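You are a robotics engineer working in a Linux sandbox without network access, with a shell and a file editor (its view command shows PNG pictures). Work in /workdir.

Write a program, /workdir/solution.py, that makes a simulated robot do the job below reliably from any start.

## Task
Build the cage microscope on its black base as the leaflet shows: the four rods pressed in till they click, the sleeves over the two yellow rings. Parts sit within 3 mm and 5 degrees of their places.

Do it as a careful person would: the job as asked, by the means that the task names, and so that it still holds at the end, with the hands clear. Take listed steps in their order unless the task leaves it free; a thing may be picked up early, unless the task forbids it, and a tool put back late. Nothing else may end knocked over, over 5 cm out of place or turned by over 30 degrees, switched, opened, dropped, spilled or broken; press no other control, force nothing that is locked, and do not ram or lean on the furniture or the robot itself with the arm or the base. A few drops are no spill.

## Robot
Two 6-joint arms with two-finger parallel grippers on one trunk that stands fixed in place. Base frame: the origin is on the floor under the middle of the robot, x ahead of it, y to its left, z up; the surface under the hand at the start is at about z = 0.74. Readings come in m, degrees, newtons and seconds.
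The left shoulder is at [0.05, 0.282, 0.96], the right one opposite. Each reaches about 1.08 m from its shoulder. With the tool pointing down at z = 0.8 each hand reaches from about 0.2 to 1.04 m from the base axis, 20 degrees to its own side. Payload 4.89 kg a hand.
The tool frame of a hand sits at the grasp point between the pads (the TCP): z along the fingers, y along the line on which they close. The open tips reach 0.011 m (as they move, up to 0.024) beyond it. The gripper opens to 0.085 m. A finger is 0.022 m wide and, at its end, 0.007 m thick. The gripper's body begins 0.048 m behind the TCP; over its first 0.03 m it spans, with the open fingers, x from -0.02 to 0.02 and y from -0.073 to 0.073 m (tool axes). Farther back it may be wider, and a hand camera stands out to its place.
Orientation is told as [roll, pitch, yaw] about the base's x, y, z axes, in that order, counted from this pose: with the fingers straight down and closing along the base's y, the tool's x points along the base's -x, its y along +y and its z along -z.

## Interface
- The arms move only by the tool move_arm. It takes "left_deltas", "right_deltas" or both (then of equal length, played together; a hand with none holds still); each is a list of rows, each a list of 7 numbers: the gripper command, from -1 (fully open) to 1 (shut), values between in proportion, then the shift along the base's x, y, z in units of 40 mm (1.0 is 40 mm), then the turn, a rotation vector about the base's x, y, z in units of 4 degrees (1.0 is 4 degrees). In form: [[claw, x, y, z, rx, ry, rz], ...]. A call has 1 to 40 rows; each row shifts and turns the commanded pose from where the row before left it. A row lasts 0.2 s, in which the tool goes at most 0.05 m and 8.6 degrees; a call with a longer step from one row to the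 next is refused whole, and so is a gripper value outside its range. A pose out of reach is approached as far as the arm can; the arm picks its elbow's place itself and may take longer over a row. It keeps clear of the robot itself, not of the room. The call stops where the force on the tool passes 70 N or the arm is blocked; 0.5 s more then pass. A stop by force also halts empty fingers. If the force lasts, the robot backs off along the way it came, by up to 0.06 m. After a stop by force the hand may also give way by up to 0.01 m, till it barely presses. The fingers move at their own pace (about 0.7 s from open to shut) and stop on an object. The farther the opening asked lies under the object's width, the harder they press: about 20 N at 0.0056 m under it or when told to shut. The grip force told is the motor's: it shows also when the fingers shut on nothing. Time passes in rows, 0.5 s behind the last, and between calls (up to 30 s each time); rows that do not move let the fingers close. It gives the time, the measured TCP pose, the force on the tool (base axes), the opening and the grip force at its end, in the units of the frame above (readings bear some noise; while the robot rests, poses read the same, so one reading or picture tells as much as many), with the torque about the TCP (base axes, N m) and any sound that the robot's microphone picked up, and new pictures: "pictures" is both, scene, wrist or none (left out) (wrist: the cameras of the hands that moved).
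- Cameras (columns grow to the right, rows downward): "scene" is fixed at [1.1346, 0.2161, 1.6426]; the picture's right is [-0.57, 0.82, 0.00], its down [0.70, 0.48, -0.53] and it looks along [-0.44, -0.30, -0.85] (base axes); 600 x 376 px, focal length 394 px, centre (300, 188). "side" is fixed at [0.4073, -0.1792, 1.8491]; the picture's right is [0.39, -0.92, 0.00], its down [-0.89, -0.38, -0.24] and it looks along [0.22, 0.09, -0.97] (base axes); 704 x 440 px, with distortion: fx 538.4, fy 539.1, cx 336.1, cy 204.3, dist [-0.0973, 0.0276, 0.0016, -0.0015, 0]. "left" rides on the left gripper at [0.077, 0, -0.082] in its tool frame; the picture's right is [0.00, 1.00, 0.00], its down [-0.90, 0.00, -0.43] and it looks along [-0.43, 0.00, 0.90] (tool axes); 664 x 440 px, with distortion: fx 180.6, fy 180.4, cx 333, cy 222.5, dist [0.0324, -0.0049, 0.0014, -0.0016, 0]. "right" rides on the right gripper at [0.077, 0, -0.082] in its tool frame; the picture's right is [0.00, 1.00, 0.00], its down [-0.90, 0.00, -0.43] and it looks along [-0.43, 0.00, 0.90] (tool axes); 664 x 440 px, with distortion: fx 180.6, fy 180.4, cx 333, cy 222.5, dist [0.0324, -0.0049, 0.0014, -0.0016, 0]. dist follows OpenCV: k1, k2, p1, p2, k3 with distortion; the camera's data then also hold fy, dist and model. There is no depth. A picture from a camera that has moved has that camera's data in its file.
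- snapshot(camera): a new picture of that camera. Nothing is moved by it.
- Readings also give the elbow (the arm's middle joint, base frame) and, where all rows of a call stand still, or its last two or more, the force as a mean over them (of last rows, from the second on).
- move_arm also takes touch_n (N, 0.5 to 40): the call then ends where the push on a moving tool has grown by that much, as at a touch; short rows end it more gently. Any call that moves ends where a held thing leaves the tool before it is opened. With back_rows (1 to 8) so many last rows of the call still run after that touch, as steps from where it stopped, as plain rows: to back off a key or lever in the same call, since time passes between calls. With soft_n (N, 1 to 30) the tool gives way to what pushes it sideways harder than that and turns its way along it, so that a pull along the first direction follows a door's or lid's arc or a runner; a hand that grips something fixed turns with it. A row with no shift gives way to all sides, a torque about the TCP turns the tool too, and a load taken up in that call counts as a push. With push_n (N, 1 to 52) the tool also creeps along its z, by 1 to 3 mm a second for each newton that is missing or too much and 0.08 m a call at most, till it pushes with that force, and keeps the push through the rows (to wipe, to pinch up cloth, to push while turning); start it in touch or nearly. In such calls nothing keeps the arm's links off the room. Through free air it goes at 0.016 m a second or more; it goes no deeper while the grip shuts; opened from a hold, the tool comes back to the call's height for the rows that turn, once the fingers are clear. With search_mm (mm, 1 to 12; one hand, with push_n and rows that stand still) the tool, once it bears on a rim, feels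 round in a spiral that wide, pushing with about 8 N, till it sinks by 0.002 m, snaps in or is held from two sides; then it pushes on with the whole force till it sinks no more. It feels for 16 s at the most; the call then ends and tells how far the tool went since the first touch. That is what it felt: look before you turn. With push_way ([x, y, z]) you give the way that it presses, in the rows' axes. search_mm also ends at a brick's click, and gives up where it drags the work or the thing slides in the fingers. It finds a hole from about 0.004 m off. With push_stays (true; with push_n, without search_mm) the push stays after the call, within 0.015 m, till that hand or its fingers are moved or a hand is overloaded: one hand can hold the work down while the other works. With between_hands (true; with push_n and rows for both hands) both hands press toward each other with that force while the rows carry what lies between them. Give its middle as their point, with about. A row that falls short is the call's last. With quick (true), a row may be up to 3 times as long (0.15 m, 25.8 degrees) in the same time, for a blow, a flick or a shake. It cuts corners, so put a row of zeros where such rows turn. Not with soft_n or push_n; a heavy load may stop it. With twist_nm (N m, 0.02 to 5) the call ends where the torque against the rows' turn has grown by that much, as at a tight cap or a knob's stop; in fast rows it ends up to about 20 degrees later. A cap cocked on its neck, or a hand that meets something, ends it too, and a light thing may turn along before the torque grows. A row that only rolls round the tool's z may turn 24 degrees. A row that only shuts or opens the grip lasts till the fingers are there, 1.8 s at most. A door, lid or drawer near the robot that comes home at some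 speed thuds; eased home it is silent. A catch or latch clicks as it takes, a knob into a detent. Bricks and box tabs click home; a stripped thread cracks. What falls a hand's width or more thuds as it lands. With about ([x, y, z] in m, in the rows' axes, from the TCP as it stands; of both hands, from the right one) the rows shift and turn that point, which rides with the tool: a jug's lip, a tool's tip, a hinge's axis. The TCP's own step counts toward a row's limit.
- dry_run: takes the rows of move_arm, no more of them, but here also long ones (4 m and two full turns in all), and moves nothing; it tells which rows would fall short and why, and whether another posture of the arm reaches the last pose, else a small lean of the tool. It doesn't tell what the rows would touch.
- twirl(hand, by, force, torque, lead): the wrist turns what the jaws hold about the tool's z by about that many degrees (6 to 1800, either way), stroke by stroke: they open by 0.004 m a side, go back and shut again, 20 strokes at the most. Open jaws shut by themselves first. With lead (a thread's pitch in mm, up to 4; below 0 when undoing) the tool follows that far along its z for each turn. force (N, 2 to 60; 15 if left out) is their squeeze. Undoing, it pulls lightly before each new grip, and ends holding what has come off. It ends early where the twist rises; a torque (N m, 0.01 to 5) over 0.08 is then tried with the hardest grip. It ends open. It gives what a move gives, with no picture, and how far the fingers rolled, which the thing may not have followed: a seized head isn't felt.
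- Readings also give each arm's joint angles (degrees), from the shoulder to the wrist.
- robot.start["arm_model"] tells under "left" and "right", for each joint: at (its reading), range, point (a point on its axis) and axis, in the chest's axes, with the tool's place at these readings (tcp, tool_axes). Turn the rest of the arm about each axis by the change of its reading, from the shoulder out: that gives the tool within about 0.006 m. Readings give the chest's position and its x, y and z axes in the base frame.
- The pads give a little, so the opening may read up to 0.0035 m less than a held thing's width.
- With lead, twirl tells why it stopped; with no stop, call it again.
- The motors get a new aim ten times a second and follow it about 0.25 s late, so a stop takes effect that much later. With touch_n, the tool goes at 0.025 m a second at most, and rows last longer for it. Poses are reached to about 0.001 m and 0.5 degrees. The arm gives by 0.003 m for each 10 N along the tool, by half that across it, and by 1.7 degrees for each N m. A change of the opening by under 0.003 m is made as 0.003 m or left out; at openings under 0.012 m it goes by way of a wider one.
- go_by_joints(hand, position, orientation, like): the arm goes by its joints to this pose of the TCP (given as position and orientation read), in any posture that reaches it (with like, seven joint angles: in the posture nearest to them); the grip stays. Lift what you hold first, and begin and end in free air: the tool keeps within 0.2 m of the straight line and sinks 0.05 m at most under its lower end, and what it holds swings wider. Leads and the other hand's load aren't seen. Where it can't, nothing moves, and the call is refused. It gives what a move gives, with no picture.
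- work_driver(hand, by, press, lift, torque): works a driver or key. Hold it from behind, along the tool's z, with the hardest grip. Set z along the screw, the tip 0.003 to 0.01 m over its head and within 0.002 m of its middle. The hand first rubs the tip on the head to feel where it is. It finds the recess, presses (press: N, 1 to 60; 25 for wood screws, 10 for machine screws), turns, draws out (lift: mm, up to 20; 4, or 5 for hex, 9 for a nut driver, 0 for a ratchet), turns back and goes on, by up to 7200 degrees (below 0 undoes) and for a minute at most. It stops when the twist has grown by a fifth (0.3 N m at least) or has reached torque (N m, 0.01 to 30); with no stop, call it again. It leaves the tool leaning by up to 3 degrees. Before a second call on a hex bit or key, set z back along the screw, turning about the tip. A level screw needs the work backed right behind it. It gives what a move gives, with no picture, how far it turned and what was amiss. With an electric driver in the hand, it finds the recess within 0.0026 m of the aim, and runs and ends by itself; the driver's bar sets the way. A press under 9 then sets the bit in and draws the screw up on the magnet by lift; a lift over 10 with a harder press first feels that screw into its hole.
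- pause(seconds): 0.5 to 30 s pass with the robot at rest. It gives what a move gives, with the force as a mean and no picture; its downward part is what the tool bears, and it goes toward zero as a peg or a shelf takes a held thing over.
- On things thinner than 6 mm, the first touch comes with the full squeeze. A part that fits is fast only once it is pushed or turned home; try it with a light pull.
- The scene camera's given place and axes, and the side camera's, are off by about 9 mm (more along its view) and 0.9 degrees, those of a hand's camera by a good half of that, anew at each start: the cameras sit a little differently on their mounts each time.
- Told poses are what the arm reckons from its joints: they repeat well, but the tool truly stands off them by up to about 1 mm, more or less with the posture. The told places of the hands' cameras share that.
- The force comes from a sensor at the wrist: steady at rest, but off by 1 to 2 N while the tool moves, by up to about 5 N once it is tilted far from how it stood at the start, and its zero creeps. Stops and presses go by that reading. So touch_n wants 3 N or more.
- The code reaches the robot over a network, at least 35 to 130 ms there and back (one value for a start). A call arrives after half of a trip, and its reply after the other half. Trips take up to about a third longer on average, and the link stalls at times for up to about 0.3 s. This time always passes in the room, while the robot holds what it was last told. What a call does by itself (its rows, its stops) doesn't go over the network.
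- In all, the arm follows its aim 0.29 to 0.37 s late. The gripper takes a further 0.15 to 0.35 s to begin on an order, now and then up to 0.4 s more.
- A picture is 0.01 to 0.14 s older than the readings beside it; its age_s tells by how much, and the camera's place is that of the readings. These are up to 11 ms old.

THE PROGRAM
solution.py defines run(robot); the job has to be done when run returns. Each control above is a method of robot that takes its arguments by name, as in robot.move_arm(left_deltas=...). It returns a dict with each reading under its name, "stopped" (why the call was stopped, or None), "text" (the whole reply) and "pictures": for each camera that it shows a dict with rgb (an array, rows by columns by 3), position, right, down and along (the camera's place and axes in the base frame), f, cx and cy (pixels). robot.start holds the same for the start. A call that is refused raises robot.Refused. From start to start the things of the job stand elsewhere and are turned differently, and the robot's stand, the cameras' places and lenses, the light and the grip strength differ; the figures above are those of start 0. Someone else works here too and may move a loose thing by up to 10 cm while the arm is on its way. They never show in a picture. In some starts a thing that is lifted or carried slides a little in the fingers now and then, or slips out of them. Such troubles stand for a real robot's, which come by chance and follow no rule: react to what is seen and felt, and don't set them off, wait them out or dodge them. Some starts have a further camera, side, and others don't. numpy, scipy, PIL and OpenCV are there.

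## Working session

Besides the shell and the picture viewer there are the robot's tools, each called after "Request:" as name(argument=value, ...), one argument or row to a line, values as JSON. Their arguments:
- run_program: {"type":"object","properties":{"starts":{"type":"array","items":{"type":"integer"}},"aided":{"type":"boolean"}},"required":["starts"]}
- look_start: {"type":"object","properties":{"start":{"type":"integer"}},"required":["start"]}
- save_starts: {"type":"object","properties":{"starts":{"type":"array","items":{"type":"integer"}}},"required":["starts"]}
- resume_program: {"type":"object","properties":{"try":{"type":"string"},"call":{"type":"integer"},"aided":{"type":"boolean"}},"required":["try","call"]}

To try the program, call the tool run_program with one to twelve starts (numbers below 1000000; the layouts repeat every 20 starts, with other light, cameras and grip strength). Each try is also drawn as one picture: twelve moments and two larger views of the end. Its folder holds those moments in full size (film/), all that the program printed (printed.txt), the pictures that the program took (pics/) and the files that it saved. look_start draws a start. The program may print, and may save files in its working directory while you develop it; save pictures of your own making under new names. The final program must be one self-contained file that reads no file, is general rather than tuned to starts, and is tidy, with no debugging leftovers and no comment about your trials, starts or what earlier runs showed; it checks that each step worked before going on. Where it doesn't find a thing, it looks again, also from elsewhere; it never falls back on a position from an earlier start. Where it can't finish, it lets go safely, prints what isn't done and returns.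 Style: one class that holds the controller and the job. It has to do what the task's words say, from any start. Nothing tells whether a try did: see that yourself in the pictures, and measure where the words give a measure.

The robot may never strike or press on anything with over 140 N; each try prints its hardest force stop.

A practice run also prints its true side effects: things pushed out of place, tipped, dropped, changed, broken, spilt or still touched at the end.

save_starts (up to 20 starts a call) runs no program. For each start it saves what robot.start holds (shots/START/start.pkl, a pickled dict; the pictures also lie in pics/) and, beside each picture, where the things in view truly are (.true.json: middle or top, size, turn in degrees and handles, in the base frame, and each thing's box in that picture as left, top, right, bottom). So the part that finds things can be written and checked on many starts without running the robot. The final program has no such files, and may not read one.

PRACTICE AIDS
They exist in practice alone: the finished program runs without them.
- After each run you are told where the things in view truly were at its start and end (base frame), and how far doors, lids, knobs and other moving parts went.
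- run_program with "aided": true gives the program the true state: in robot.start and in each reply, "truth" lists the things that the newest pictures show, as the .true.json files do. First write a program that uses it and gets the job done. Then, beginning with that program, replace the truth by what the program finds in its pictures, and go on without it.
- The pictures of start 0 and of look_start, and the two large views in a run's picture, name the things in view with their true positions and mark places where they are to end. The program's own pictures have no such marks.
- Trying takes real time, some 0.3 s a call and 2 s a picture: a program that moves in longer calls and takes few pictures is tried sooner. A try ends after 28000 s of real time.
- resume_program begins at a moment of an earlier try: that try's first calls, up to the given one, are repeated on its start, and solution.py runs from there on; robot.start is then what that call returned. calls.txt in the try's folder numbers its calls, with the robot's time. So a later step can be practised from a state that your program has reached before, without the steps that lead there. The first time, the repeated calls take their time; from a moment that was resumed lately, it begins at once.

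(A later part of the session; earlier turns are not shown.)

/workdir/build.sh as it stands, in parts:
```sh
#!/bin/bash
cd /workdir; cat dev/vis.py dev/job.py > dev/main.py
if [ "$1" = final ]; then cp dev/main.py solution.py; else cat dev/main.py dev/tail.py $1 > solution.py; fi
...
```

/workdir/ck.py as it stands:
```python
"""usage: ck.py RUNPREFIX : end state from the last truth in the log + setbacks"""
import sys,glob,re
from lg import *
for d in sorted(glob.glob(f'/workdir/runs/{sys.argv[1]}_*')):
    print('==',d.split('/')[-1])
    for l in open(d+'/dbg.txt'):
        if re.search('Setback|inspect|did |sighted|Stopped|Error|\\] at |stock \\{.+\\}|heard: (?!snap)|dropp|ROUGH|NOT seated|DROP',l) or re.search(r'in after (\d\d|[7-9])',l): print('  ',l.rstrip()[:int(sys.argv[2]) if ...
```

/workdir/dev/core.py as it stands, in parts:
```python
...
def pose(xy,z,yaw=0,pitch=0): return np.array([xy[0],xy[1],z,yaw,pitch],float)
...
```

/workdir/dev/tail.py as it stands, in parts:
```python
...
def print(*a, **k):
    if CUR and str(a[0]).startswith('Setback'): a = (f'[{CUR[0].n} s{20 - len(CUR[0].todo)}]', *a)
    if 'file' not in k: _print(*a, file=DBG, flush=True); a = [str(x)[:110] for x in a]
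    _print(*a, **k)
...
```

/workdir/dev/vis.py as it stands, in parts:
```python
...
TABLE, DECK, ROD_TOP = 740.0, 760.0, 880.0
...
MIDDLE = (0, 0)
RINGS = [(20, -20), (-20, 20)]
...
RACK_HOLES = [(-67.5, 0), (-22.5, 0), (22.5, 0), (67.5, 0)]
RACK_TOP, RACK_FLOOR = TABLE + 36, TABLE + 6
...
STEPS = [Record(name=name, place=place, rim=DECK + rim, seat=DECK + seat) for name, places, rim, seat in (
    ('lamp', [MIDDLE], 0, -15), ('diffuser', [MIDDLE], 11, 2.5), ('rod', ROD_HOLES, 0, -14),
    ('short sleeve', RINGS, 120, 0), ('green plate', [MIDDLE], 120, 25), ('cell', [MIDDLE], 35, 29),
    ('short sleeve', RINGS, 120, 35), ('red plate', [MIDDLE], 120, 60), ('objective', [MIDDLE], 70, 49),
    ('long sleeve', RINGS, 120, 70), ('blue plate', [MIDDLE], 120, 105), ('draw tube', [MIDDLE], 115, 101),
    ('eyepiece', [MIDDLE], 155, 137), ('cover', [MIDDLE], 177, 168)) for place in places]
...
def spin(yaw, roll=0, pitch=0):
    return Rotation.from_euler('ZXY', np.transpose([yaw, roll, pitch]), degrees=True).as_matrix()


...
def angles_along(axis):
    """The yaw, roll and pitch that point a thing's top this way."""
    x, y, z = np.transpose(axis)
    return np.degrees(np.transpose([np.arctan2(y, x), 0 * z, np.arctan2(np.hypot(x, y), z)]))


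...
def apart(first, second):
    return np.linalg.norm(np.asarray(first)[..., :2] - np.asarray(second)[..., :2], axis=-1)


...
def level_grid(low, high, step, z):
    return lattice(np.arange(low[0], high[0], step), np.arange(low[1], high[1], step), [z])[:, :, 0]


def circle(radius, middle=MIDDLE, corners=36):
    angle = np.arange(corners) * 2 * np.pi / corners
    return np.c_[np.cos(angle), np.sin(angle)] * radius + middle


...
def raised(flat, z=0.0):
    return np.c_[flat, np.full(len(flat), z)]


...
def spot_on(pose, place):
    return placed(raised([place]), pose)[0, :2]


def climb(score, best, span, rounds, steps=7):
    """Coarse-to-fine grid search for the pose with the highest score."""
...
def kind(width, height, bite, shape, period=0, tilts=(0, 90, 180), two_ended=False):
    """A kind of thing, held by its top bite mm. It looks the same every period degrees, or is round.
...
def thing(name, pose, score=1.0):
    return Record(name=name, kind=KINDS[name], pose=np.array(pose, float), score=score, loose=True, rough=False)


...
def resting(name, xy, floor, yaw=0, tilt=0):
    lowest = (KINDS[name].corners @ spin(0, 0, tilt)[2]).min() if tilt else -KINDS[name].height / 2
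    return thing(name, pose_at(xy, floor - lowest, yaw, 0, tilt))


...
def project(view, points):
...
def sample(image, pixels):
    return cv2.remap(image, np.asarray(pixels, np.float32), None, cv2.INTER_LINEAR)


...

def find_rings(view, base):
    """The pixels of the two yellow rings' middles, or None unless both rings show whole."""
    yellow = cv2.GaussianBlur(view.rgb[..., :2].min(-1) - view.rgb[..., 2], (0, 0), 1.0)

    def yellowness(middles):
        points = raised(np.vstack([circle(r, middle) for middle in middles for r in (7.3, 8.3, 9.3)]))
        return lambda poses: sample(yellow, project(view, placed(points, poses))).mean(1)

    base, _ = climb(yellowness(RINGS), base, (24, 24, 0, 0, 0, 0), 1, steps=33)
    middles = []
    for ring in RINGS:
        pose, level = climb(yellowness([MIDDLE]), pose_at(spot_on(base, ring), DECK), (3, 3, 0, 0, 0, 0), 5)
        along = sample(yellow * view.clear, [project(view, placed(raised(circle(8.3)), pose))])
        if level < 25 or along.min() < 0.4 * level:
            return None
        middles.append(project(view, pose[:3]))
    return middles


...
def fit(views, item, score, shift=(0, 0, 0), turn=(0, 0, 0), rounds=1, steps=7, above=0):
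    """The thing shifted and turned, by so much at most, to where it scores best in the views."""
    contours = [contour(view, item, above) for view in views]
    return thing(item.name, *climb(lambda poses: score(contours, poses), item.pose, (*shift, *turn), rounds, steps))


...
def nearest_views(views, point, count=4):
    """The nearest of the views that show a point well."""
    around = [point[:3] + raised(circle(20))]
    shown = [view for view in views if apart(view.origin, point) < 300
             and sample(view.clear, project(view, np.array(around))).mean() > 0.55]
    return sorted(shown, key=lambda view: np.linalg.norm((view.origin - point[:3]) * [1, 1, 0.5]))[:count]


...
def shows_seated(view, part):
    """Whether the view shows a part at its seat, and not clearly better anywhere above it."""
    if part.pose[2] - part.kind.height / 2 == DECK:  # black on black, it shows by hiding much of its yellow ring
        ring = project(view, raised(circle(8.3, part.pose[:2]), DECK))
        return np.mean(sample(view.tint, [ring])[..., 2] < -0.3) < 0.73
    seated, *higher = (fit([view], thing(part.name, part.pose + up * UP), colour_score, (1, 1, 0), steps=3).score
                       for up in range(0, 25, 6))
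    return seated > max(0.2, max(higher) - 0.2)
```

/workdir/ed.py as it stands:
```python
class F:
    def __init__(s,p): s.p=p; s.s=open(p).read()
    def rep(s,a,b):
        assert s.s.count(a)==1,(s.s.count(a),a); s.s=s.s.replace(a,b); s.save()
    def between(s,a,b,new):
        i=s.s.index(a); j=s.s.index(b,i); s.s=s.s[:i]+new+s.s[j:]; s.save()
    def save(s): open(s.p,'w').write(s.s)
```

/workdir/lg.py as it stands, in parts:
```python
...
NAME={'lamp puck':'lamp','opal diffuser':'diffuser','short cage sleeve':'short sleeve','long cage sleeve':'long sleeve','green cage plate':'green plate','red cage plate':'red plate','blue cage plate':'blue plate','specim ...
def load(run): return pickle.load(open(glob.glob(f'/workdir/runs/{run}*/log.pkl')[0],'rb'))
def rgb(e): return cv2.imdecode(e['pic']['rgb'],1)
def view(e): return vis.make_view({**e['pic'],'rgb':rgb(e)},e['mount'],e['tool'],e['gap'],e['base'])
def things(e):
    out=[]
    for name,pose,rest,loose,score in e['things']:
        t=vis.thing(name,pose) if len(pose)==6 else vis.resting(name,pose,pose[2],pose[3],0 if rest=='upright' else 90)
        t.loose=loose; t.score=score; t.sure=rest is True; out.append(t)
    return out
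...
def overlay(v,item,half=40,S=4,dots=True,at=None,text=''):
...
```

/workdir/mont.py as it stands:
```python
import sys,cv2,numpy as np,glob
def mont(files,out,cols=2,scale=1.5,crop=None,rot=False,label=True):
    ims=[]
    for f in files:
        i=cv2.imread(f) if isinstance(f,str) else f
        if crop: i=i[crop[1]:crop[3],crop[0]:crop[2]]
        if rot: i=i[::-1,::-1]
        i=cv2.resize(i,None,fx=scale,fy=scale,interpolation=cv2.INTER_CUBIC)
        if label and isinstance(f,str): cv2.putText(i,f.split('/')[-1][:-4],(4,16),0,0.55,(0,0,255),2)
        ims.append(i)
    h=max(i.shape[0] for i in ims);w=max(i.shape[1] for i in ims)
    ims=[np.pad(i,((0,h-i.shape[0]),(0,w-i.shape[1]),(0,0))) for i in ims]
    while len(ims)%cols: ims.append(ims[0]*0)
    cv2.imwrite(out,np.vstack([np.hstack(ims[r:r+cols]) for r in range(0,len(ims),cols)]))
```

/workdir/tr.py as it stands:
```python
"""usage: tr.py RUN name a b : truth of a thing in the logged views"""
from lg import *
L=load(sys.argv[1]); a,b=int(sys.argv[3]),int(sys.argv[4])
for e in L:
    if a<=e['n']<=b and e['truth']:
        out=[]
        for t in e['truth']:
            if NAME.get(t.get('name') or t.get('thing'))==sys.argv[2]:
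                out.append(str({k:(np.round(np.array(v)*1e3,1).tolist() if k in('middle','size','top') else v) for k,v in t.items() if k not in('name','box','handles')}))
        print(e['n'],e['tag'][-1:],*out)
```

```bash
cd /workdir; python3 ck.py 030 150 | grep -v "did recover"
```

```text
== 030_start105
   [157 s5] Setback: DROP rod at [ -5. 114.  65.].
   [172 t377 l] inspect rod [ 614.2   -2.9  760.5 -105.9   -7.1   85.9] s0.84 e0 -> rod [ 614.6   -2.2  759.7 -105.7   -8.9   85.9] s0.85 e39
   [178 t394 l] inspect long sleeve [530.7  21.1 757.5   0.    0.    0. ] s0.39 e0 -> long sleeve [530.7  20.  757.5   0.    0.    0. ] s0.54 e45
   [187 t417 l] at [ 498.6 -316.1  826.4    9.8   -0.1   -3.5] ['set_down', 'travel'] [ 0.2  0.  -0.9] 5.6
   [187 s5] Setback: the arm fell short of its aim.
   [189 t420 l] at [ 498.8 -316.3  851.5    9.9   -0.1   -3.5] ['recover', 'set_down', 'travel'] [ 0.5 -0.3 -0.7] 5.6
   [189 s5] Setback: the arm fell short of its aim.
   [191 t424 l] at [ 497.4 -318.   872.     9.4   -0.1   -3.6] ['recover', 'set_down', 'travel'] [ 0.4  0.2 -0.6] 5.6
   [191 s5] Setback: the arm fell short of its aim.
   [193 t427 l] at [ 497.  -319.   891.2    9.4   -0.1   -3.6] ['recover', 'set_down', 'travel'] [ 0.  -0.1 -0.7] 5.6
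   [193 s5] Setback: the arm fell short of its aim.
   [195 t430 l] at [ 496.8 -320.2  910.6    9.4   -0.1   -3.6] ['recover', 'set_down', 'travel'] [ 0.1 -0.3 -0.4] 5.6
   [195 s5] Setback: the arm fell short of its aim.
   [197 t433 l] at [ 496.7 -322.8  920.5    8.9   -0.1   -3.6] ['recover', 'set_down', 'travel'] [ 0.1  0.3 -0.5] 5.6
   [197 s5] Setback: the arm fell short of its aim.
   [199 t437 l] at [ 495.6 -325.4  922.9    8.    -0.4   -3.1] ['recover', 'set_down', 'travel'] [2.  0.9 0.7] 5.6
   [199 s5] Setback: the arm fell short of its aim.
   Stopped: the rod could not be fitted. Not done: rod, short sleeve, short sleeve, green plate, cell, short sleeve, short sleeve, red plate, objective, 
   [201 t440 l] at [ 495.4 -328.4  926.2    7.6   -0.8   -2.8] ['set_down', 'travel'] [2.6 2.6 1.6] 5.6
   [202 t442 l] at [ 495.  -328.2  924.3    7.6   -0.8   -2.8] [] [3.4 2.8 2. ] 5.6
== 030_start108
   [70 s1] Setback: the fingers missed the diffuser.
   [85 t184 r] inspect diffuser [ 697.2 -397.1  744.7    0.     0.   180. ] s0.92 e0 -> diffuser [ 697.8 -396.7  745.5    0.     0.     0. ] s0.90 e59
   [231 t503 r]   in after 10 [ 0.2 -1. ] [-0.  -0.  34.5]
   [344 s14] Setback: DROP long sleeve at [-130.  -39.   20.].
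   [359 t770 r] inspect long sleeve [591.9 -24.2 747.   94.2   0.   90. ] s0.94 e0 -> long sleeve [592.1 -24.6 747.   94.4   0.   90. ] s0.95 e65
   [371 t798 r] did set_down [595.1 -57.1 835.9 -60.    0.   55. ] long sleeve [585.2 -39.9 757.5 -60.    0.    0. ] s0.70 e0
   [403 s15] Setback: the long sleeve sticks above its seat.
   [409 t881 l] did set_down [585.5 -29.9 848.9   0.    0.    0. ] long sleeve [585.2 -29.9 757.5   0.    0.    0. ] s0.70 e0
   [486 t1033 l] NOT seated cover
   [488 t1036 l] NOT seated cover
   [490 t1039 l] NOT seated cover
   [490 s19] Setback: the cover does not show in its seat.
   [505 t1064 l] inspect cover [617.6 199.7 745.1   0.    0.  180. ] s0.89 e0 -> cover [617.9 199.6 745.1   0.    0.  180. ] s0.88 e61
   [517 t1094 l] did set_down [627.  200.1 830.6   0.    0.   55. ] cover [605.2 200.1 757.6   0.    0.  -90. ] s0.70 e0
   [529 t1118 l] did set_down [595.6 194.1 828.5 -30.    0.   55. ] cover [585.2 200.1 746.  -30.    0.    0. ] s0.70 e0
== 030_start109
   [54 t135 l] inspect objective [633.4 211.2 756.5   0.    0.    0. ] s0.52 e0 -> objective [633.2 211.4 756.5   0.    0.    0. ] s0.64 e72
   [118 s3] Setback: DROP rod at [29. 29. 65.].
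   [133 t308 l] inspect rod [ 616.1  -77.2  763.7 -109.3   -4.8   97.9] s0.79 e0 -> rod [ 614.8  -77.7  763.  -110.     0.    90. ] s0.81 e40
   [141 s3] Setback: the fingers missed the rod.
   [156 t357 r] inspect rod [618.8 -76.8 764.3  71.8  -7.8  69.7] s0.80 e0 -> rod [619.9 -75.  763.2  69.5 -13.4  69.9] s0.78 e36
   [168 t394 l] heard: thud
   [169 t397 l] did set_down [ 508.8 -110.7  951.9    0.     0.     0. ] rod [ 495.4 -110.7  806.2    0.     0.   180. ] s0.70 e0
   [173 s3] Setback: the rod is not where it was.
   [187 t435 r] inspect rod [ 465.  -111.8  745.2    1.    -5.3   88.6] s0.86 e0 -> rod [ 466.8 -111.7  743.     1.1    0.    90. ] s0.79 e40
   [204 t477 l] did hand_over [ 557.9   10.6 1050.8    0.     0.     0. ] rod [634.4 -40.9 813.    0.    0.    0. ] s0.70 e0
   [210 t492 l] sighted [-0.1 -0.  96.5] -0.3
   [258 s5] Setback: DROP rod at [ -4. 114.  65.].
   [273 t622 l] inspect rod [ 615.9   83.3  756.8 -105.7   -1.6   79.9] s0.90 e0 -> rod [ 617.1   86.9  756.4 -105.2    0.5   79. ] s0.88 e40
   [285 t654 l] did set_down [488.5 139.3 829.7   0.    0.   11. ] rod [475.4 139.3 743.    0.    0.   90. ] s0.70 e0
   [301 t692 r] did hand_over [ 559.1  -10.7 1051.2    0.     0.     0. ] rod [594.4 -40.9 813.    0.    0.    0. ] s0.70 e0
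   [307 t706 r] sighted [ 0.2 -0.  94.2] -0.3
   [361 s8] Setback: DROP green plate at [-20. 120.  93.].
   [376 t842 l] inspect green plate [587.1 131.6 745.   10.9   0.    0. ] s0.92 e0 -> green plate [586.8 132.  745.   10.7   0.    0. ] s0.87 e152
   [416 s10] Setback: DROP short sleeve at [-79.  21.  85.].
   [431 t962 l] inspect short sleeve [477.5  22.5 747.  341.5   0.   90. ] s0.86 e0 -> short sleeve [477.   22.3 747.  339.5   0.   90. ] s0.82 e57
   [437 s10] Setback: the fingers missed the short sleeve.
   [452 t1007 l] inspect short sleeve [401.  -36.2 747.  116.3   0.   90. ] s0.85 e0 -> short sleeve [400.6 -35.9 747.  117.1   0.   90. ] s0.79 e64
   [464 t1038 l] did set_down [462.7 -40.7 827.2 -30.    0.   55. ] short sleeve [445.4 -30.7 752.5 -30.    0.    0. ] s0.70 e0
   [493 t1098 l] NOT seated short sleeve
   [495 t1101 l] NOT seated short sleeve
   [497 t1104 l] NOT seated short sleeve
   [497 s11] Setback: the short sleeve does not show in its seat.
   [512 t1135 l] inspect short sleeve [609.9  77.4 747.  270.9   0.   90. ] s0.80 e0 -> short sleeve [609.8  77.5 747.  270.6   0.   90. ] s0.76 e57
   [524 t1169 l] did set_down [565.4 139.7 827.2  90.    0.   55. ] short sleeve [565.4 119.3 752.5  90.    0.    0. ] s0.70 e0
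   [571 s13] Setback: the objective sticks above its seat.
   [577 t1283 l] did set_down [485.7 -50.7 849.7   0.    0.    0. ] objective [485.4 -50.7 756.5   0.    0.    0. ] s0.64 e0
   [652 t1427 r] NOT seated draw tube
   [654 t1429 r] NOT seated draw tube
   [656 t1432 r] NOT seated draw tube
   [656 s17] Setback: the draw tube does not show in its seat.
   [671 t1468 r] inspect draw tube [531.1 -62.5 766.3   0.    0.  180. ] s0.82 e0 -> draw tube [531.  -62.5 766.3   0.    0.  180. ] s0.61 e61
   [683 t1500 r] did set_down [485.9 -61.6 826.6 -60.    0.   55. ] draw tube [485.4 -60.7 754.9 -60.    0.  -90. ] s0.61 e0
   [695 t1527 r] did set_down [482.  -52.  854.6 -60.    0.   55. ] draw tube [475.4 -40.7 767.  -60.    0.    0. ] s0.61 e0
   [762 s19] Setback: the cover does not go in.
   [768 t1700 r] did set_down [485.1 -20.7 828.9   0.    0.    0. ] cover [485.4 -20.7 746.    0.    0.    0. ] s0.70 e0
   [800 s19] Setback: the cover does not go in.
   [806 t1795 r] did set_down [485.8 -20.7 829.6   0.    0.    0. ] cover [485.4 -20.7 746.    0.    0.    0. ] s0.70 e0
   [838 s19] Setback: the cover does not go in.
   [844 t1889 r] did set_down [485.6 -20.7 829.2   0.    0.    0. ] cover [485.4 -20.7 746.    0.    0.    0. ] s0.70 e0
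   [876 s19] Setback: the cover does not go in.
   [882 t1984 r] did set_down [485.6 -20.7 829.3   0.    0.    0. ] cover [485.4 -20.7 746.    0.    0.    0. ] s0.70 e0
   [914 s19] Setback: the cover does not go in.
   [920 t2079 r] did set_down [485.6 -20.7 829.6   0.    0.    0. ] cover [485.4 -20.7 746.    0.    0.    0. ] s0.70 e0
   [952 s19] Setback: the cover does not go in.
   [958 t2175 r] did set_down [485.7 -20.7 829.7   0.    0.    0. ] cover [485.4 -20.7 746.    0.    0.    0. ] s0.70 e0
   [990 s19] Setback: the cover does not go in.
   [996 t2270 r] did set_down [485.5 -20.7 829.5   0.    0.    0. ] cover [485.4 -20.7 746.    0.    0.    0. ] s0.70 e0
   [1028 s19] Setback: the cover does not go in.
   Stopped: the cover could not be fitted. Not done: cover
   [1034 t2364 r] did set_down [485.4 -20.7 829.9   0.    0.    0. ] cover [485.4 -20.7 746.    0.    0.    0. ] s0.70 e0
== 030_start111
   [138 s4] Setback: DROP rod at [-30. -30.  65.].
   [153 t330 l] inspect rod [ 562.2  -49.8  758.7 -116.    -0.9  102. ] s0.90 e0 -> rod [ 560.7  -53.   758.6 -116.    -0.9  102.7] s0.91 e42
   [166 t362 r] did set_down [ 478.3 -100.1  830.     0.     0.    13.1] rod [ 485.8 -100.1  743.     0.     0.   -90. ] s0.70 e0
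   [183 t400 l] did hand_over [ 558.8   11.1 1051.5    0.     0.     0. ] rod [634.8  50.2 813.    0.    0.    0. ] s0.70 e0
   [189 t414 l] sighted [ 0.6  0.  93.7] 0.1
   [216 s5] Setback: DROP rod at [ 34. 237.  65.].
   [233 s5] Setback: the fingers missed the rod.
   [248 t524 l] inspect rod [600.7 254.  744.9  37.5  -0.4  89. ] s0.84 e0 -> rod [601.2 254.3 743.   37.5   0.   90. ] s0.83 e42
   [253 s5] Setback: something is in the way to the rod.
   [269 s5] Setback: the fingers missed the rod.
   [286 s5] Setback: the fingers missed the rod.
   [301 t616 l] inspect rod [568.8 216.2 744.4  37.3   2.1  89.6] s0.91 e0 -> rod [570.  217.6 743.   37.3   0.   90. ] s0.85 e43
   [317 t658 r] did hand_over [ 558.5  -11.  1051.9    0.     0.     0. ] rod [594.9  10.1 813.    0.    0.    0. ] s0.70 e0
   [323 t671 r] sighted [-0.3 -0.  92.4] -0.4
   [369 s7] Setback: DROP short sleeve at [-29.  61. 142.].
   [384 t799 l] inspect short sleeve [637.4 176.4 747.   51.8   0.   90. ] s0.78 e0 -> short sleeve [636.5 176.2 747.   49.8   0.   90. ] s0.78 e65
   [396 t826 l] did set_down [548.3 181.5 827.6  60.    0.   55. ] short sleeve [535.8 159.9 752.5  60.    0.    0. ] s0.70 e0
   [420 s8] Setback: DROP green plate at [-122.  255.   48.].
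   [435 t903 l] inspect green plate [463.8 349.5 745.   62.7   0.    0. ] s0.91 e0 -> green plate [464.2 349.9 745.   62.7   0.    0. ] s0.96 e177
   [443 t926 l] at [578.2 107.4 909.3  -6.6   0.   -0.1] ['fit_part', 'travel'] [-0.8 -0.7  0.5] 42.9
   [443 t926 l] heard: thud
   [443 s8] Setback: stopped in row 18 (left hand): the held thing left the tool; the commanded pose is now the measured one.
   [458 t952 l] inspect green plate [568.  124.9 745.   78.4   0.    0. ] s0.96 e0 -> green plate [567.7 125.1 745.   78.4   0.    0. ] s0.94 e161
   [470 t985 l] did set_down [532.1 159.9 828.3   0.    0.  -20. ] green plate [535.8 159.9 745.    0.    0.    0. ] s0.70 e0
   [545 s12] Setback: DROP red plate at [ 26. 125.  81.].
   [560 t1172 l] inspect red plate [650.5 201.  745.   28.    0.    0. ] s0.91 e0 -> red plate [649.9 200.3 750.1  26.4  -7.6  -3.9] s0.95 e179
   [568 t1193 l] at [624.6 191.8 812.5 -49.9   2.8   1.5] ['fit_part', 'set_down', 'travel'] [-0.2 -0.5  0.6] 36.3
   [568 s12] Setback: stopped in row 5 (left hand): the held thing left the tool; the commanded pose is now the measured one.
   [583 t1219 l] inspect red plate [649.5 201.  745.   25.9   0.    0. ] s0.91 e0 -> red plate [648.3 201.4 750.1  25.8  -7.2  -4. ] s0.94 e178
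   [595 t1249 l] did set_down [537.3 159.9 831.8   0.    0.    7.2] red plate [535.8 159.9 745.    0.    0.    0. ] s0.70 e0
   [620 s13] Setback: DROP objective at [ -13. -137.   44.].
   [635 t1332 r] inspect objective [ 590.8 -176.2  770.8  240.9    0.    79. ] s0.63 e0 -> objective [ 588.7 -174.5  770.8  242.3    0.    79. ] s0.45 e8
   [641 s13] Setback: the fingers missed the objective.
   [656 t1380 r] inspect objective [ 589.1 -180.1  770.8  230.8    0.    79. ] s0.54 e0 -> objective [ 590.3 -177.1  770.8  236.5    0.    79. ] s0.45 e1
   [662 s13] Setback: the fingers missed the objective.
   [677 t1436 r] inspect objective [ 388.  -146.7  752.8    8.4    0.    79. ] s0.60 e0 -> decoy
   [683 t1457 r] inspect objective [588.6  15.5 772.8 292.5   0.   79. ] s0.36 e0 -> decoy
   [689 t1483 r] inspect objective [639.6  -6.4 772.8  77.    0.   79. ] s0.26 e0 -> decoy
   [689 t1483 r] stock {'objective': 1}
   [714 t1557 r] inspect objective [655.1   9.5 776.5   0.    0.    0. ] s0.31 e0 -> decoy
   [720 t1577 r] inspect objective [ 584.  -203.1  770.8   85.3    0.    79. ] s0.28 e0 -> objective [ 581.7 -200.5  774.5    0.     0.     0. ] s0.26 e7
   [723 s13] Setback: the objective is not where it was.
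   [731 t1600 r] stock {'objective': 1}
   [755 t1668 r] inspect objective [ 580.4 -135.2  774.5    0.     0.   180. ] s0.31 e0 -> decoy
   [761 t1695 r] inspect objective [ 584.5 -199.7  774.5    0.     0.     0. ] s0.29 e0 -> objective [ 593.4 -185.2  770.8  175.3    0.    79. ] s0.26 e6
   [766 s13] Setback: something is in the way to the objective.
   [780 t1740 r] inspect objective [ 576.1 -164.7  770.8    2.9    0.    79. ] s0.34 e0 -> objective [ 587.5 -173.2  770.8  266.     0.    79. ] s0.37 e1
   [792 t1779 r] did set_down [ 479.6 -200.1  848.3    0.     0.   -24. ] objective [ 485.8 -200.1  756.5    0.     0.     0. ] s0.37 e0
   [795 s13] Setback: the objective is not where it was.
   [809 t1807 r] inspect objective [ 474.1 -194.8  752.8  154.8    0.    79. ] s0.83 e0 -> objective [ 474.5 -194.8  752.8  152.9    0.    79. ] s0.90 e4
   [821 t1838 r] did set_down [ 467.  -190.1  842.3    0.     0.    44. ] objective [ 455.8 -190.1  756.5    0.     0.     0. ] s0.70 e0
   [846 s14] Setback: DROP long sleeve at [  4.  73. 110.].
   [861 t1914 l] inspect long sleeve [636.1 144.2 747.  215.3   0.   90. ] s0.93 e0 -> long sleeve [636.6 144.5 747.  213.6   0.   90. ] s0.93 e49
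   [873 t1937 l] did set_down [595.4 189.9 831.6   0.    0.   20. ] long sleeve [595.8 189.9 747.    0.    0.  -90. ] s0.70 e0
   [885 t1962 l] did set_down [593.  180.  838.3 -30.    0.   55. ] long sleeve [575.8 189.9 757.5 -30.    0.    0. ] s0.70 e0
```

```bash
cd /workdir && export OMP_NUM_THREADS=1 OPENBLAS_NUM_THREADS=1 && awk -F'[][ ]' '$2>=325 && $2<=362' runs/030_start109/dbg.txt | cut -c1-170; python3 tr.py 030_start109 "short sleeve" 326 360 | sed "s/'size': \[[^]]*\], //g; s/, 'foot_top_z': \[[^]]*\]//g; s/'centre': //g; s/'yaw': [-0-9.]*, //g" | cut -c1-260; awk -F'[][ ]' '$2>=476 && $2<=498' runs/030_start109/dbg.txt | cut -c1-170
```

```text
[332 t754 r] picked  short sleeve [ 658.6 -122.8  752.5  -15.     0.     0. ] [-15.   0.   0.] [ 0.6  0.  34.6] 14.0
[336 t762 r]   in after 0 [-0.2 -0.2] [ 0.6  0.  34.6]
[338 t771 r]   down False 0.5 [ 0.6  0.  -0.3]
[348 t787 r] picked  short sleeve [497.1 -14.3 752.5   0.    0.    0. ] [0. 0. 0.] [ 0.2  0.  34.3] 13.5
[360 t814 l] picked  green plate [588.8 138.2 745.   10.2   0.    0. ] [10.2  0.   0. ] [ 0.3 -0.  21.8] 54.1
[361 s8] Setback: DROP green plate at [-20. 120.  93.].
328 ['pick'] {[0.496, -0.014, 0.752], 'tilt': 0} {[0.658, -0.122, 0.752], 'tilt': 0} {[0.449, 0.035, 0.752], 'tilt': 0} {[0.727, 0.298, 0.752], 'tilt': 0}
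341 ['fit_part'] {[0.496, -0.014, 0.752], 'tilt': 0} {[0.635, -0.04, 0.772], 'tilt': 0} {[0.449, 0.035, 0.752], 'tilt': 0} {[0.727, 0.298, 0.752], 'tilt': 0}
344 ['pick'] {[0.496, -0.014, 0.752], 'tilt': 0} {[0.635, -0.04, 0.772], 'tilt': 0} {[0.449, 0.035, 0.752], 'tilt': 0} {[0.727, 0.298, 0.752], 'tilt': 0}
352 ['fit_part'] {[0.324, -0.019, 0.007], 'tilt': 90} {[0.635, -0.04, 0.772], 'tilt': 0} {[0.449, 0.035, 0.752], 'tilt': 0} {[0.727, 0.298, 0.752], 'tilt': 0}
356 ['pick'] {[0.324, -0.019, 0.007], 'tilt': 90} {[0.635, -0.04, 0.772], 'tilt': 0} {[0.449, 0.035, 0.752], 'tilt': 0} {[0.727, 0.298, 0.752], 'tilt': 0}
[477 t1064 l]   in after 2 [-0.3  0.6] [ 0.4 -0.  33.9]
[479 t1072 l]   down False 0.1 [-0.1  0.2  0.3]
[489 t1090 l] picked  short sleeve [727.  297.  752.5   0.    0.    0. ] [0. 0. 0.] [ 0.6  0.  34.3] 14.0
[493 t1098 l] NOT seated short sleeve
[495 t1101 l] NOT seated short sleeve
[497 t1104 l] NOT seated short sleeve
[497 s11] Setback: the short sleeve does not show in its seat.
```

```bash
cd /workdir && export OMP_NUM_THREADS=1 OPENBLAS_NUM_THREADS=1 && cat > q12.py <<'E'
from lg import *
from vis import *
import os
C=pickle.load(open('ringcases.pkl','rb')) if os.path.exists('ringcases.pkl') else {}
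for f in sorted(glob.glob('runs/02[4-9]*/log.pkl')+glob.glob('runs/03*/log.pkl')):
    run=f.split('/')[1]
    if run in C: continue
    C[run]=[e for e in pickle.load(open(f,'rb')) if e['tag'][-1:]==['fit_part'] and e['step'] in (6,7)]
pickle.dump(C,open('ringcases.pkl','wb'))
ims=[]
for run,es in C.items():
  for e in es:
    v=view(e); st=STEPS[e['step']]; xy=spot_on(e['base'],st.place)
    ring=project(v,raised(circle(8.3,xy),DECK))
    y=(sample(v.tint,[ring])[0,:,2]<-0.3)
    there=any(NAME.get(t['name'])=='short sleeve' and np.linalg.norm(np.array(t['centre'])*1e3-[*xy,772.5])<4 for t in e['truth'] or [])
    print(run,e['n'],e['hand'][0],there,round(y.mean(),2),''.join('#' if k else '.' for k in y),round(e['tool'][0][2]))
    if (run,e['n']) in (('030_start109',352),('030_start109',341),('029_start49',0)): ims+=[overlay(v,None,45,5,at=np.r_[xy,DECK+8]),overlay(v,resting('short sleeve',xy,DECK),45,5,at=np.r_[xy,DECK+8])]
mont(ims,'v/a.png',2,1)
E
python3 q12.py | tail -42
```

```text
025_start102 349 l True 0.28 .##########......................... 878
025_start102 400 l True 0.61 .#.#####################............ 878
028_start101 370 r True 0.25 ....#######..........##............. 878
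028_start101 389 l True 0.61 ...####################.##.......... 878
029_start46 223 r True 0.22 ...########......................... 879
029_start46 239 r True 0.61 ...######################........... 879
029_start47 222 r True 0.36 ...########.......#####............. 879
029_start47 238 r True 0.69 ..#########################......... 877
029_start48 209 l True 0.25 .#..########........................ 877
029_start48 226 r True 0.61 .....######################......... 880
029_start49 226 r True 0.31 .##.#########....................... 878
029_start49 242 r True 0.47 .################.........#......... 878
029_start50 188 l True 0.19 ....#######......................... 877
029_start50 235 l True 0.61 ...#####################.#.......... 877
029_start51 201 l True 0.28 ..##########........................ 878
029_start51 220 l True 0.64 ...#######################.......... 877
029_start52 181 l True 0.25 .....#######.............##......... 879
029_start52 197 l True 0.58 .##.##################....#......... 877
029_start53 184 r True 0.39 ...#########......####...#.......... 878
029_start53 200 r True 0.64 ...#######################.......... 878
030_start108 209 l True 0.25 ...#########........................ 879
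030_start108 236 r True 0.64 ...#######################.......... 878
030_start109 341 r True 0.31 .#..########.........##............. 878
030_start109 352 r False 0.06 ................................##.. 970
030_start111 360 r True 0.19 ....#######......................... 878
030_start111 412 l True 0.64 ...#######################.......... 878
```

View /workdir/v/a.png

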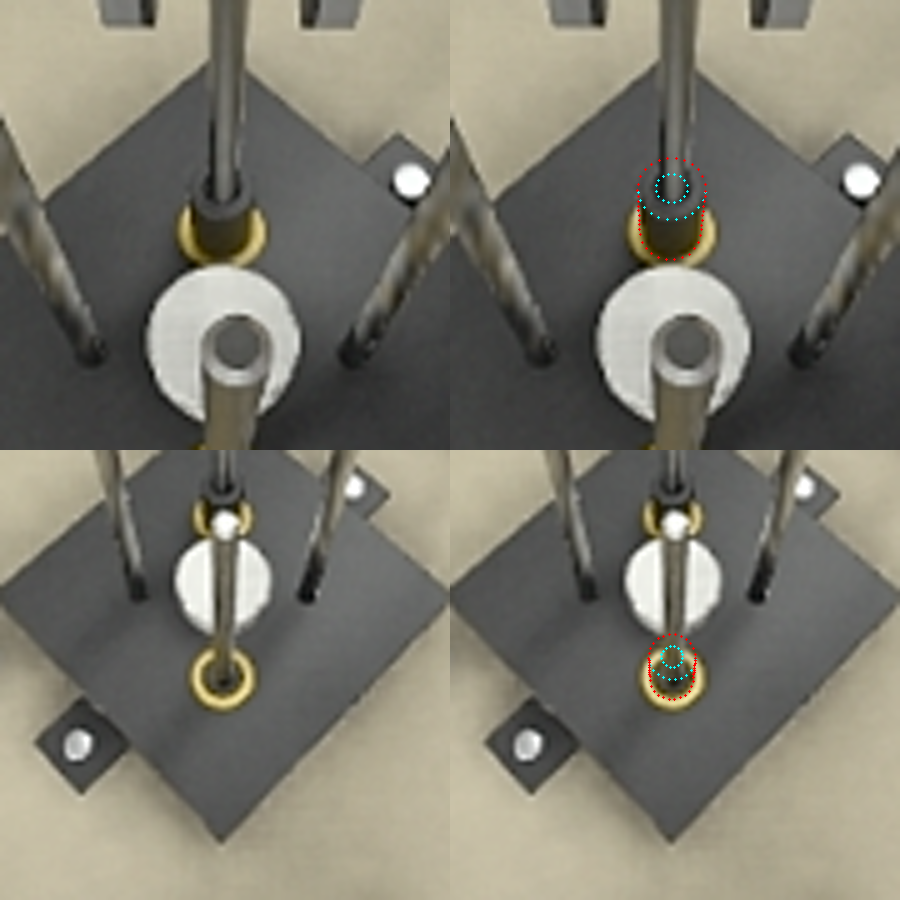

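```bash
cd /workdir && export OMP_NUM_THREADS=1 OPENBLAS_NUM_THREADS=1 && cat > q13.py <<'E'
from lg import *
from vis import *
C=pickle.load(open('ringcases.pkl','rb'))
def measure(v,xy):
    ring=circle(8.3,corners=72); ahead,aside,_=(raised(ring)@spin(angles_along(np.r_[xy,DECK]-v.origin)[0])).T
    y=sample(v.rgb[...,:2].min(-1)-v.rgb[...,2],[project(v,raised(ring+xy,DECK))])[0]
    h=(ahead>0)&(np.abs(np.abs(aside)-5)<0.8)
    return y[h].mean()/y.max(),y.max()
P=[];N=[]
for run,es in C.items():
  for e in es:
    v=view(e)
    for k,pl in enumerate(RINGS):
        xy=spot_on(e['base'],pl)
        there=any(NAME.get(t['name'])=='short sleeve' and np.linalg.norm(np.array(t['centre'])*1e3-[*xy,772.5])<4 for t in e['truth'] or [])
        (P if there else N).append((*np.round(measure(v,xy),2),run,e['n'],k,e['step']))
print('seated',*sorted(P)[-8:],sep='\n'); print('bare',*sorted(N)[:8],sep='\n'); print(len(P),len(N),min(p[1] for p in P))
E
python3 q13.py | sed 's/np.float[0-9]*//g'
```

```text
seated
((0.24), (63.78), '029_start47', 238, 0, 7)
((0.24), (65.69), '029_start49', 242, 0, 7)
((0.24), (73.35), '029_start52', 197, 0, 7)
((0.27), (68.22), '029_start48', 226, 0, 7)
((0.27), (71.53), '030_start111', 412, 0, 7)
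((0.28), (76.14), '025_start102', 400, 0, 7)
((0.28), (78.75), '029_start51', 220, 0, 7)
((0.29), (78.8), '029_start46', 239, 0, 7)
bare
((0.56), (104.08), '029_start53', 184, 1, 6)
((0.62), (106.38), '030_start109', 341, 1, 6)
((0.65), (112.27), '029_start51', 201, 1, 6)
((0.66), (94.5), '029_start50', 188, 1, 6)
((0.66), (95.4), '030_start111', 360, 1, 6)
((0.66), (103.5), '029_start48', 209, 1, 6)
((0.67), (97.58), '030_start108', 209, 1, 6)
((0.68), (88.43), '025_start102', 349, 1, 6)
38 14 53.5
```

```bash
cd /workdir && export OMP_NUM_THREADS=1 OPENBLAS_NUM_THREADS=1 && python3 - <<'E'
from ed import F
f=F('dev/vis.py')
f.between('''    if part.pose[2] - part.kind.height / 2 == DECK:''','''    seated, *higher''','''    if part.pose[2] - part.kind.height / 2 == DECK:  # black on black, it shows by hiding the far side of its yellow ring
        ring = raised(circle(8.3, corners=72))
        ahead, aside, _ = (ring @ spin(angles_along(part.pose[:3] - view.origin)[0])).T
        yellow = sample(yellowness(view), [project(view, ring + np.r_[part.pose[:2], DECK])])[0]
        return yellow.max() > 25 and yellow[(ahead > 0) & (np.abs(np.abs(aside) - 5) < 0.8)].mean() < 0.42 * yellow.max()
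''')
f.rep('''def find_rings(view, base):
    """The pixels of the two yellow rings' middles, or None unless both rings show whole."""
    yellow = cv2.GaussianBlur(view.rgb[..., :2].min(-1) - view.rgb[..., 2], (0, 0), 1.0)

    def yellowness(middles):''','''def yellowness(view):
    return view.rgb[..., :2].min(-1) - view.rgb[..., 2]


def find_rings(view, base):
    """The pixels of the two yellow rings' middles, or None unless both rings show whole."""
    yellow = cv2.GaussianBlur(yellowness(view), (0, 0), 1.0)

    def ring_score(middles):''')
f.rep("climb(yellowness(RINGS)","climb(ring_score(RINGS)"); f.rep("climb(yellowness([MIDDLE])","climb(ring_score([MIDDLE])")
E
awk -F'[][ ]' '$2>=205 && $2<=312' runs/030_start111/dbg.txt | cut -c1-170; python3 - <<'E'
from lg import *
L=load('030_start111')
for e in L:
    if 205<e['n']<312: print(e['n'],e['hand'][0],e['tag'][-2:],e['tool'][0].round(),[t[1][:3].round().tolist() for t in e['things'] if t[0]=='rod' and t[3]])
ns=[e['n'] for e in L if 216<e['n']<270]
E
```

```text
[215 t466 l] drew rod [668.2 330.2 813.    0.    0.    1. ] [-0.1  0.  92.7]
[216 s5] Setback: DROP rod at [ 34. 237.  65.].
[225 t481 l] stock {}
[225 t481 l] did recover [756.5 267.4 938.    0.    0.    0. ] rod [577.4 330.2 813.    0.    0.    0. ] s1.00 e0
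[233 s5] Setback: the fingers missed the rod.
[248 t524 l] inspect rod [600.7 254.  744.9  37.5  -0.4  89. ] s0.84 e0 -> rod [601.2 254.3 743.   37.5   0.   90. ] s0.83 e42
[248 t524 l] stock {}
[248 t524 l] did recover [600.7 254.  817.   80.    0.    0. ] rod [601.2 254.3 743.   37.5   0.   90. ] s0.83 e42
[253 s5] Setback: something is in the way to the rod.
[261 t545 l] stock {}
[261 t545 l] did recover [716.7 260.  903.    0.    0.    0. ] rod [532.4 330.2 813.    0.    0.    0. ] s1.00 e0
[269 s5] Setback: the fingers missed the rod.
[278 t573 l] stock {}
[278 t573 l] did recover [634.7 330.1 903.    0.    0.    0. ] rod [577.6 330.2 813.    0.    0.    0. ] s1.00 e0
[286 s5] Setback: the fingers missed the rod.
[301 t616 l] inspect rod [568.8 216.2 744.4  37.3   2.1  89.6] s0.91 e0 -> rod [570.  217.6 743.   37.3   0.   90. ] s0.85 e43
[301 t616 l] stock {}
[301 t616 l] did recover [568.8 216.2 817.   80.    0.    0. ] rod [570.  217.6 743.   37.3   0.   90. ] s0.85 e43
[309 t630 l] picked  rod [568.1 216.5 743.   37.5  -0.   90. ] [37.5  0.   0. ] [32.   0.  21.2] 5.9
cpu 246
209 l ['draw_rod'] [667. 328. 916.] [[667.0, 328.0, 813.0]]
211 l ['draw_rod'] [667. 328. 916.] [[667.0, 328.0, 813.0]]
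221 l ['recover', 'search'] [657. 198. 903.] []
223 l ['recover', 'search'] [656. 338. 903.] []
225 l ['recover', 'search'] [757. 267. 938.] []
228 l ['draw_rod'] [577. 330. 916.] [[577.0, 330.0, 813.0]]
230 l ['draw_rod'] [577. 330. 916.] [[577.0, 330.0, 813.0]]
238 l ['recover', 'search'] [580. 260. 903.] []
240 l ['recover', 'search'] [580. 400. 903.] []
242 l ['recover', 'search'] [680. 330. 903.] []
244 l ['take_stock', 'inspect'] [600. 254. 818.] [[601.0, 254.0, 745.0]]
246 l ['take_stock', 'inspect'] [601. 253. 817.] [[601.0, 254.0, 745.0]]
248 l ['take_stock', 'inspect'] [601. 253. 817.] [[601.0, 254.0, 745.0]]
251 l ['pick'] [609. 260. 831.] []
257 l ['recover', 'search'] [617. 190. 903.] []
259 l ['recover', 'search'] [617. 330. 903.] []
261 l ['recover', 'search'] [717. 259. 903.] []
264 l ['draw_rod'] [532. 331. 916.] [[532.0, 330.0, 813.0]]
266 l ['draw_rod'] [532. 331. 916.] [[532.0, 330.0, 813.0]]
274 l ['recover', 'search'] [535. 260. 903.] []
276 l ['recover', 'search'] [535. 400. 903.] []
278 l ['recover', 'search'] [635. 330. 903.] []
281 l ['draw_rod'] [578. 330. 916.] [[578.0, 330.0, 813.0]]
283 l ['draw_rod'] [577. 330. 916.] [[578.0, 330.0, 813.0]]
291 l ['recover', 'search'] [579. 260. 903.] []
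293 l ['recover', 'search'] [579. 400. 903.] []
295 l ['recover', 'search'] [679. 330. 903.] []
297 l ['take_stock', 'inspect'] [568. 216. 818.] [[569.0, 216.0, 744.0]]
299 l ['take_stock', 'inspect'] [569. 216. 816.] [[569.0, 216.0, 744.0]]
301 l ['take_stock', 'inspect'] [569. 216. 817.] [[569.0, 216.0, 744.0]]
304 l ['pick'] [542. 196. 831.] []
```

```bash
cd /workdir && export OMP_NUM_THREADS=1 OPENBLAS_NUM_THREADS=1 && python3 - <<'E'
from lg import *
from vis import *
L=load('030_start111'); ims=[]
r1=thing('rod',[601.2,254.3,743,37.5,0,90]); r2=thing('rod',[570,217.6,743,37.3,0,90])
for e in L:
    if e['n'] in (246,251,257): ims.append(overlay(view(e),r1,100,2,text=str(e['n'])))
    if e['n'] in (291,299,304): ims.append(overlay(view(e),r2,100,2,text=str(e['n'])))
    if e['n']==251: print(e['memo']['aim'],[ (t[0],t[1]) for t in e['things'] if apart(t[1],r1.pose)<110])
mont(ims,'v/a.png',3,1)
E
```

```text
{'left': array([609.1, 260.4, 830.4,  37.5,   0. ,   0. ]), 'right': array([ 450., -420., 1030.,    0.,    0.,    0.])} [('rack', array([599.9, 330.2, 757.9,  -0. ,   0. ,   0. ])), ('short sleeve', array([551.9, 235.3, 752.5,   0. ,   0. ,   0. ])), ('long sleeve', array([598.4, 216.6, 757.5,   0. ,   0. ,   0. ]))]
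```

View /workdir/v/a.png

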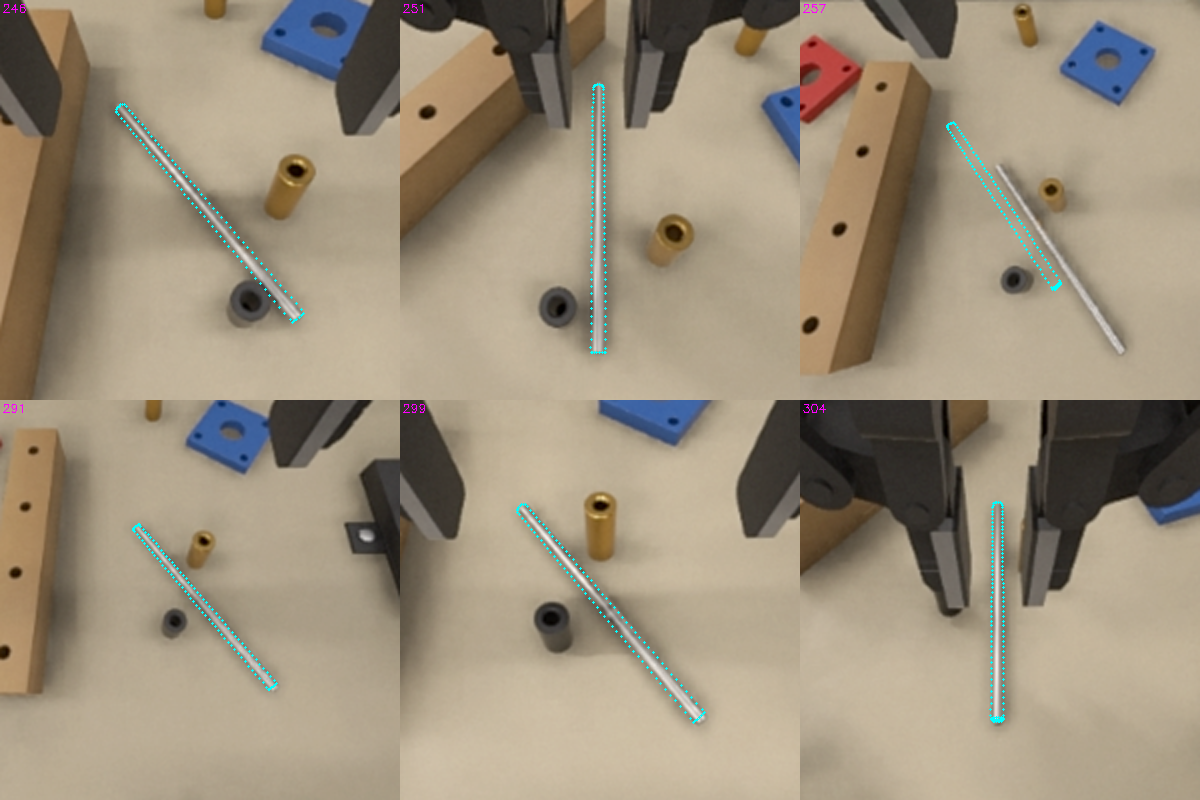

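```bash
cd /workdir && export OMP_NUM_THREADS=1 OPENBLAS_NUM_THREADS=1 && cat > q14.py <<'E'
from lg import *
from vis import *
from multiprocessing import Pool
import re,itertools
cv2.setNumThreads(1)
def one(f):
    L=pickle.load(open(f,'rb')); out=[]
    drew=[(int(m[1]),float(m[2])) for m in re.finditer(r'\[(\d+) t\d+ \w\] drew rod \[\s*(\S+)',open(f.replace('log.pkl','dbg.txt')).read())]
    back=[(int(m[1]),float(m[2])) for m in re.finditer(r'\[(\d+) t\d+ \w\] did return_rod \[\s*(\S+)',open(f.replace('log.pkl','dbg.txt')).read())]
    racks=[t for e in L for t in things(e) if t.name=='rack']
    if not racks: return out
    groups=[list(g) for k,g in itertools.groupby(L,lambda e:e['tag'][-1] if e['tag'][-1:] in(['search'],['survey']) else None) if k]
    first=[e for g in groups for e in g if e['n']<50]; groups=[first]+[g for g in groups if g[0]['n']>50][:7]
    for es in groups:
        rack=([t for t in things(es[-1]) if t.name=='rack'] or racks)[0]
        if es is first:
            fin=[e for e in L if e['n']>50][0]['memo']
            es=[{**e,'mount':fin['mount'][e['hand']]} for e in es]
        vs=[view(e) for e in es]; n=es[-1]['n']
        for p in RACK_HOLES:
            xy=spot_on(rack.pose,p); rod=resting('rod',xy,RACK_FLOOR); near=nearest_views(vs,rod.pose)
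            if len(near)<2: continue
            full=1-sum(k<n and abs(x-xy[0])<10 for k,x in drew)+sum(k<n and abs(x-xy[0])<10 for k,x in back)
            s=fit(near,rod,ridge_score,(3,3,0),rounds=2).score
            g=level_grid(xy-3,xy+3.1,1,RACK_TOP)
            dark=[sample(v.tint,project(v,g))[...,0].min() for v in near]
            out.append((full,round(float(s),2),round(float(np.median(dark)),2),round(float(np.mean(dark)),2),f.split('/')[1],n,p[0]))
    return out
with Pool(2) as p: R=sum(p.map(one,sorted(glob.glob('runs/02[5689]*/log.pkl')+glob.glob('runs/03*/log.pkl'))),[])
pickle.dump(R,open('holes.pkl','wb'))
F=[r for r in R if r[0]>0]; E=[r for r in R if r[0]<=0]; print(len(F),len(E))
print('full, darkest',*sorted(F,key=lambda r:r[2])[:8],sep='\n'); print('full, lowest ridge',*sorted(F,key=lambda r:r[1])[:6],sep='\n')
print('empty, lightest',*sorted(E,key=lambda r:-r[2])[:8],sep='\n'); print('empty, highest ridge',*sorted(E,key=lambda r:-r[1])[:10],sep='\n')
E
time python3 q14.py
```

```text
127 127
full, darkest
(np.int64(1), 0.75, -1.85, -1.85, '026_start101', 103, 67.5)
(np.int64(1), 0.76, -1.84, -1.81, '028_start101', 171, 67.5)
(np.int64(1), 0.66, -1.68, -1.59, '025_start101', 126, -22.5)
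(np.int64(1), 0.67, -1.66, -1.74, '025_start101', 156, 22.5)
(np.int64(1), 0.75, -1.62, -1.62, '025_start101', 126, 67.5)
(np.int64(1), 0.68, -1.61, -1.74, '025_start101', 126, 22.5)
(np.int64(1), 0.81, -1.58, -1.58, '025_start101', 156, 67.5)
(np.int64(1), 0.6, -1.58, -1.52, '025_start101', 181, 22.5)
full, lowest ridge
(np.int64(1), 0.42, -1.5, -1.5, '026_start101', 150, -22.5)
(1, 0.52, -0.86, -0.86, '025_start103', 34, 22.5)
(1, 0.53, -1.12, -1.16, '029_start47', 34, 67.5)
(1, 0.54, -0.93, -0.94, '029_start49', 34, 22.5)
(1, 0.55, -1.14, -1.18, '029_start51', 34, 67.5)
(1, 0.55, -1.32, -1.31, '030_start105', 34, -67.5)
empty, lightest
(np.int64(0), 0.17, -1.36, -1.57, '025_start104', 260, 22.5)
(np.int64(0), 0.65, -1.37, -1.4, '028_start101', 250, 22.5)
(np.int64(0), 0.19, -1.52, -1.52, '025_start103', 200, 67.5)
(np.int64(0), 0.14, -1.53, -1.6, '025_start104', 224, 22.5)
(np.int64(0), 0.21, -1.59, -1.59, '026_start106', 284, -67.5)
(np.int64(0), 0.15, -1.62, -1.62, '025_start104', 186, -22.5)
(np.int64(0), 0.23, -1.63, -1.63, '026_start106', 152, -67.5)
(np.int64(0), 0.16, -1.64, -1.87, '028_start106', 247, 22.5)
empty, highest ridge
(np.int64(0), 0.65, -1.37, -1.4, '028_start101', 250, 22.5)
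(np.int64(0), 0.45, -1.74, -1.59, '026_start106', 240, -67.5)
(np.int64(0), 0.41, -2.54, -2.54, '030_start111', 225, -22.5)
(np.int64(0), 0.41, -2.67, -2.67, '030_start111', 261, -67.5)
(np.int64(0), 0.4, -1.85, -2.19, '030_start111', 242, 22.5)
(np.int64(0), 0.4, -1.87, -2.2, '030_start111', 278, -22.5)
(np.int64(0), 0.39, -2.49, -2.49, '028_start101', 250, -67.5)
(np.int64(0), 0.38, -1.92, -2.25, '030_start111', 295, 22.5)
(np.int64(0), 0.37, -2.68, -2.55, '029_start46', 397, 22.5)
(np.int64(0), 0.37, -2.65, -2.49, '029_start46', 397, 67.5)
real	0m10.868s
user	0m17.453s
sys	0m1.769s
```

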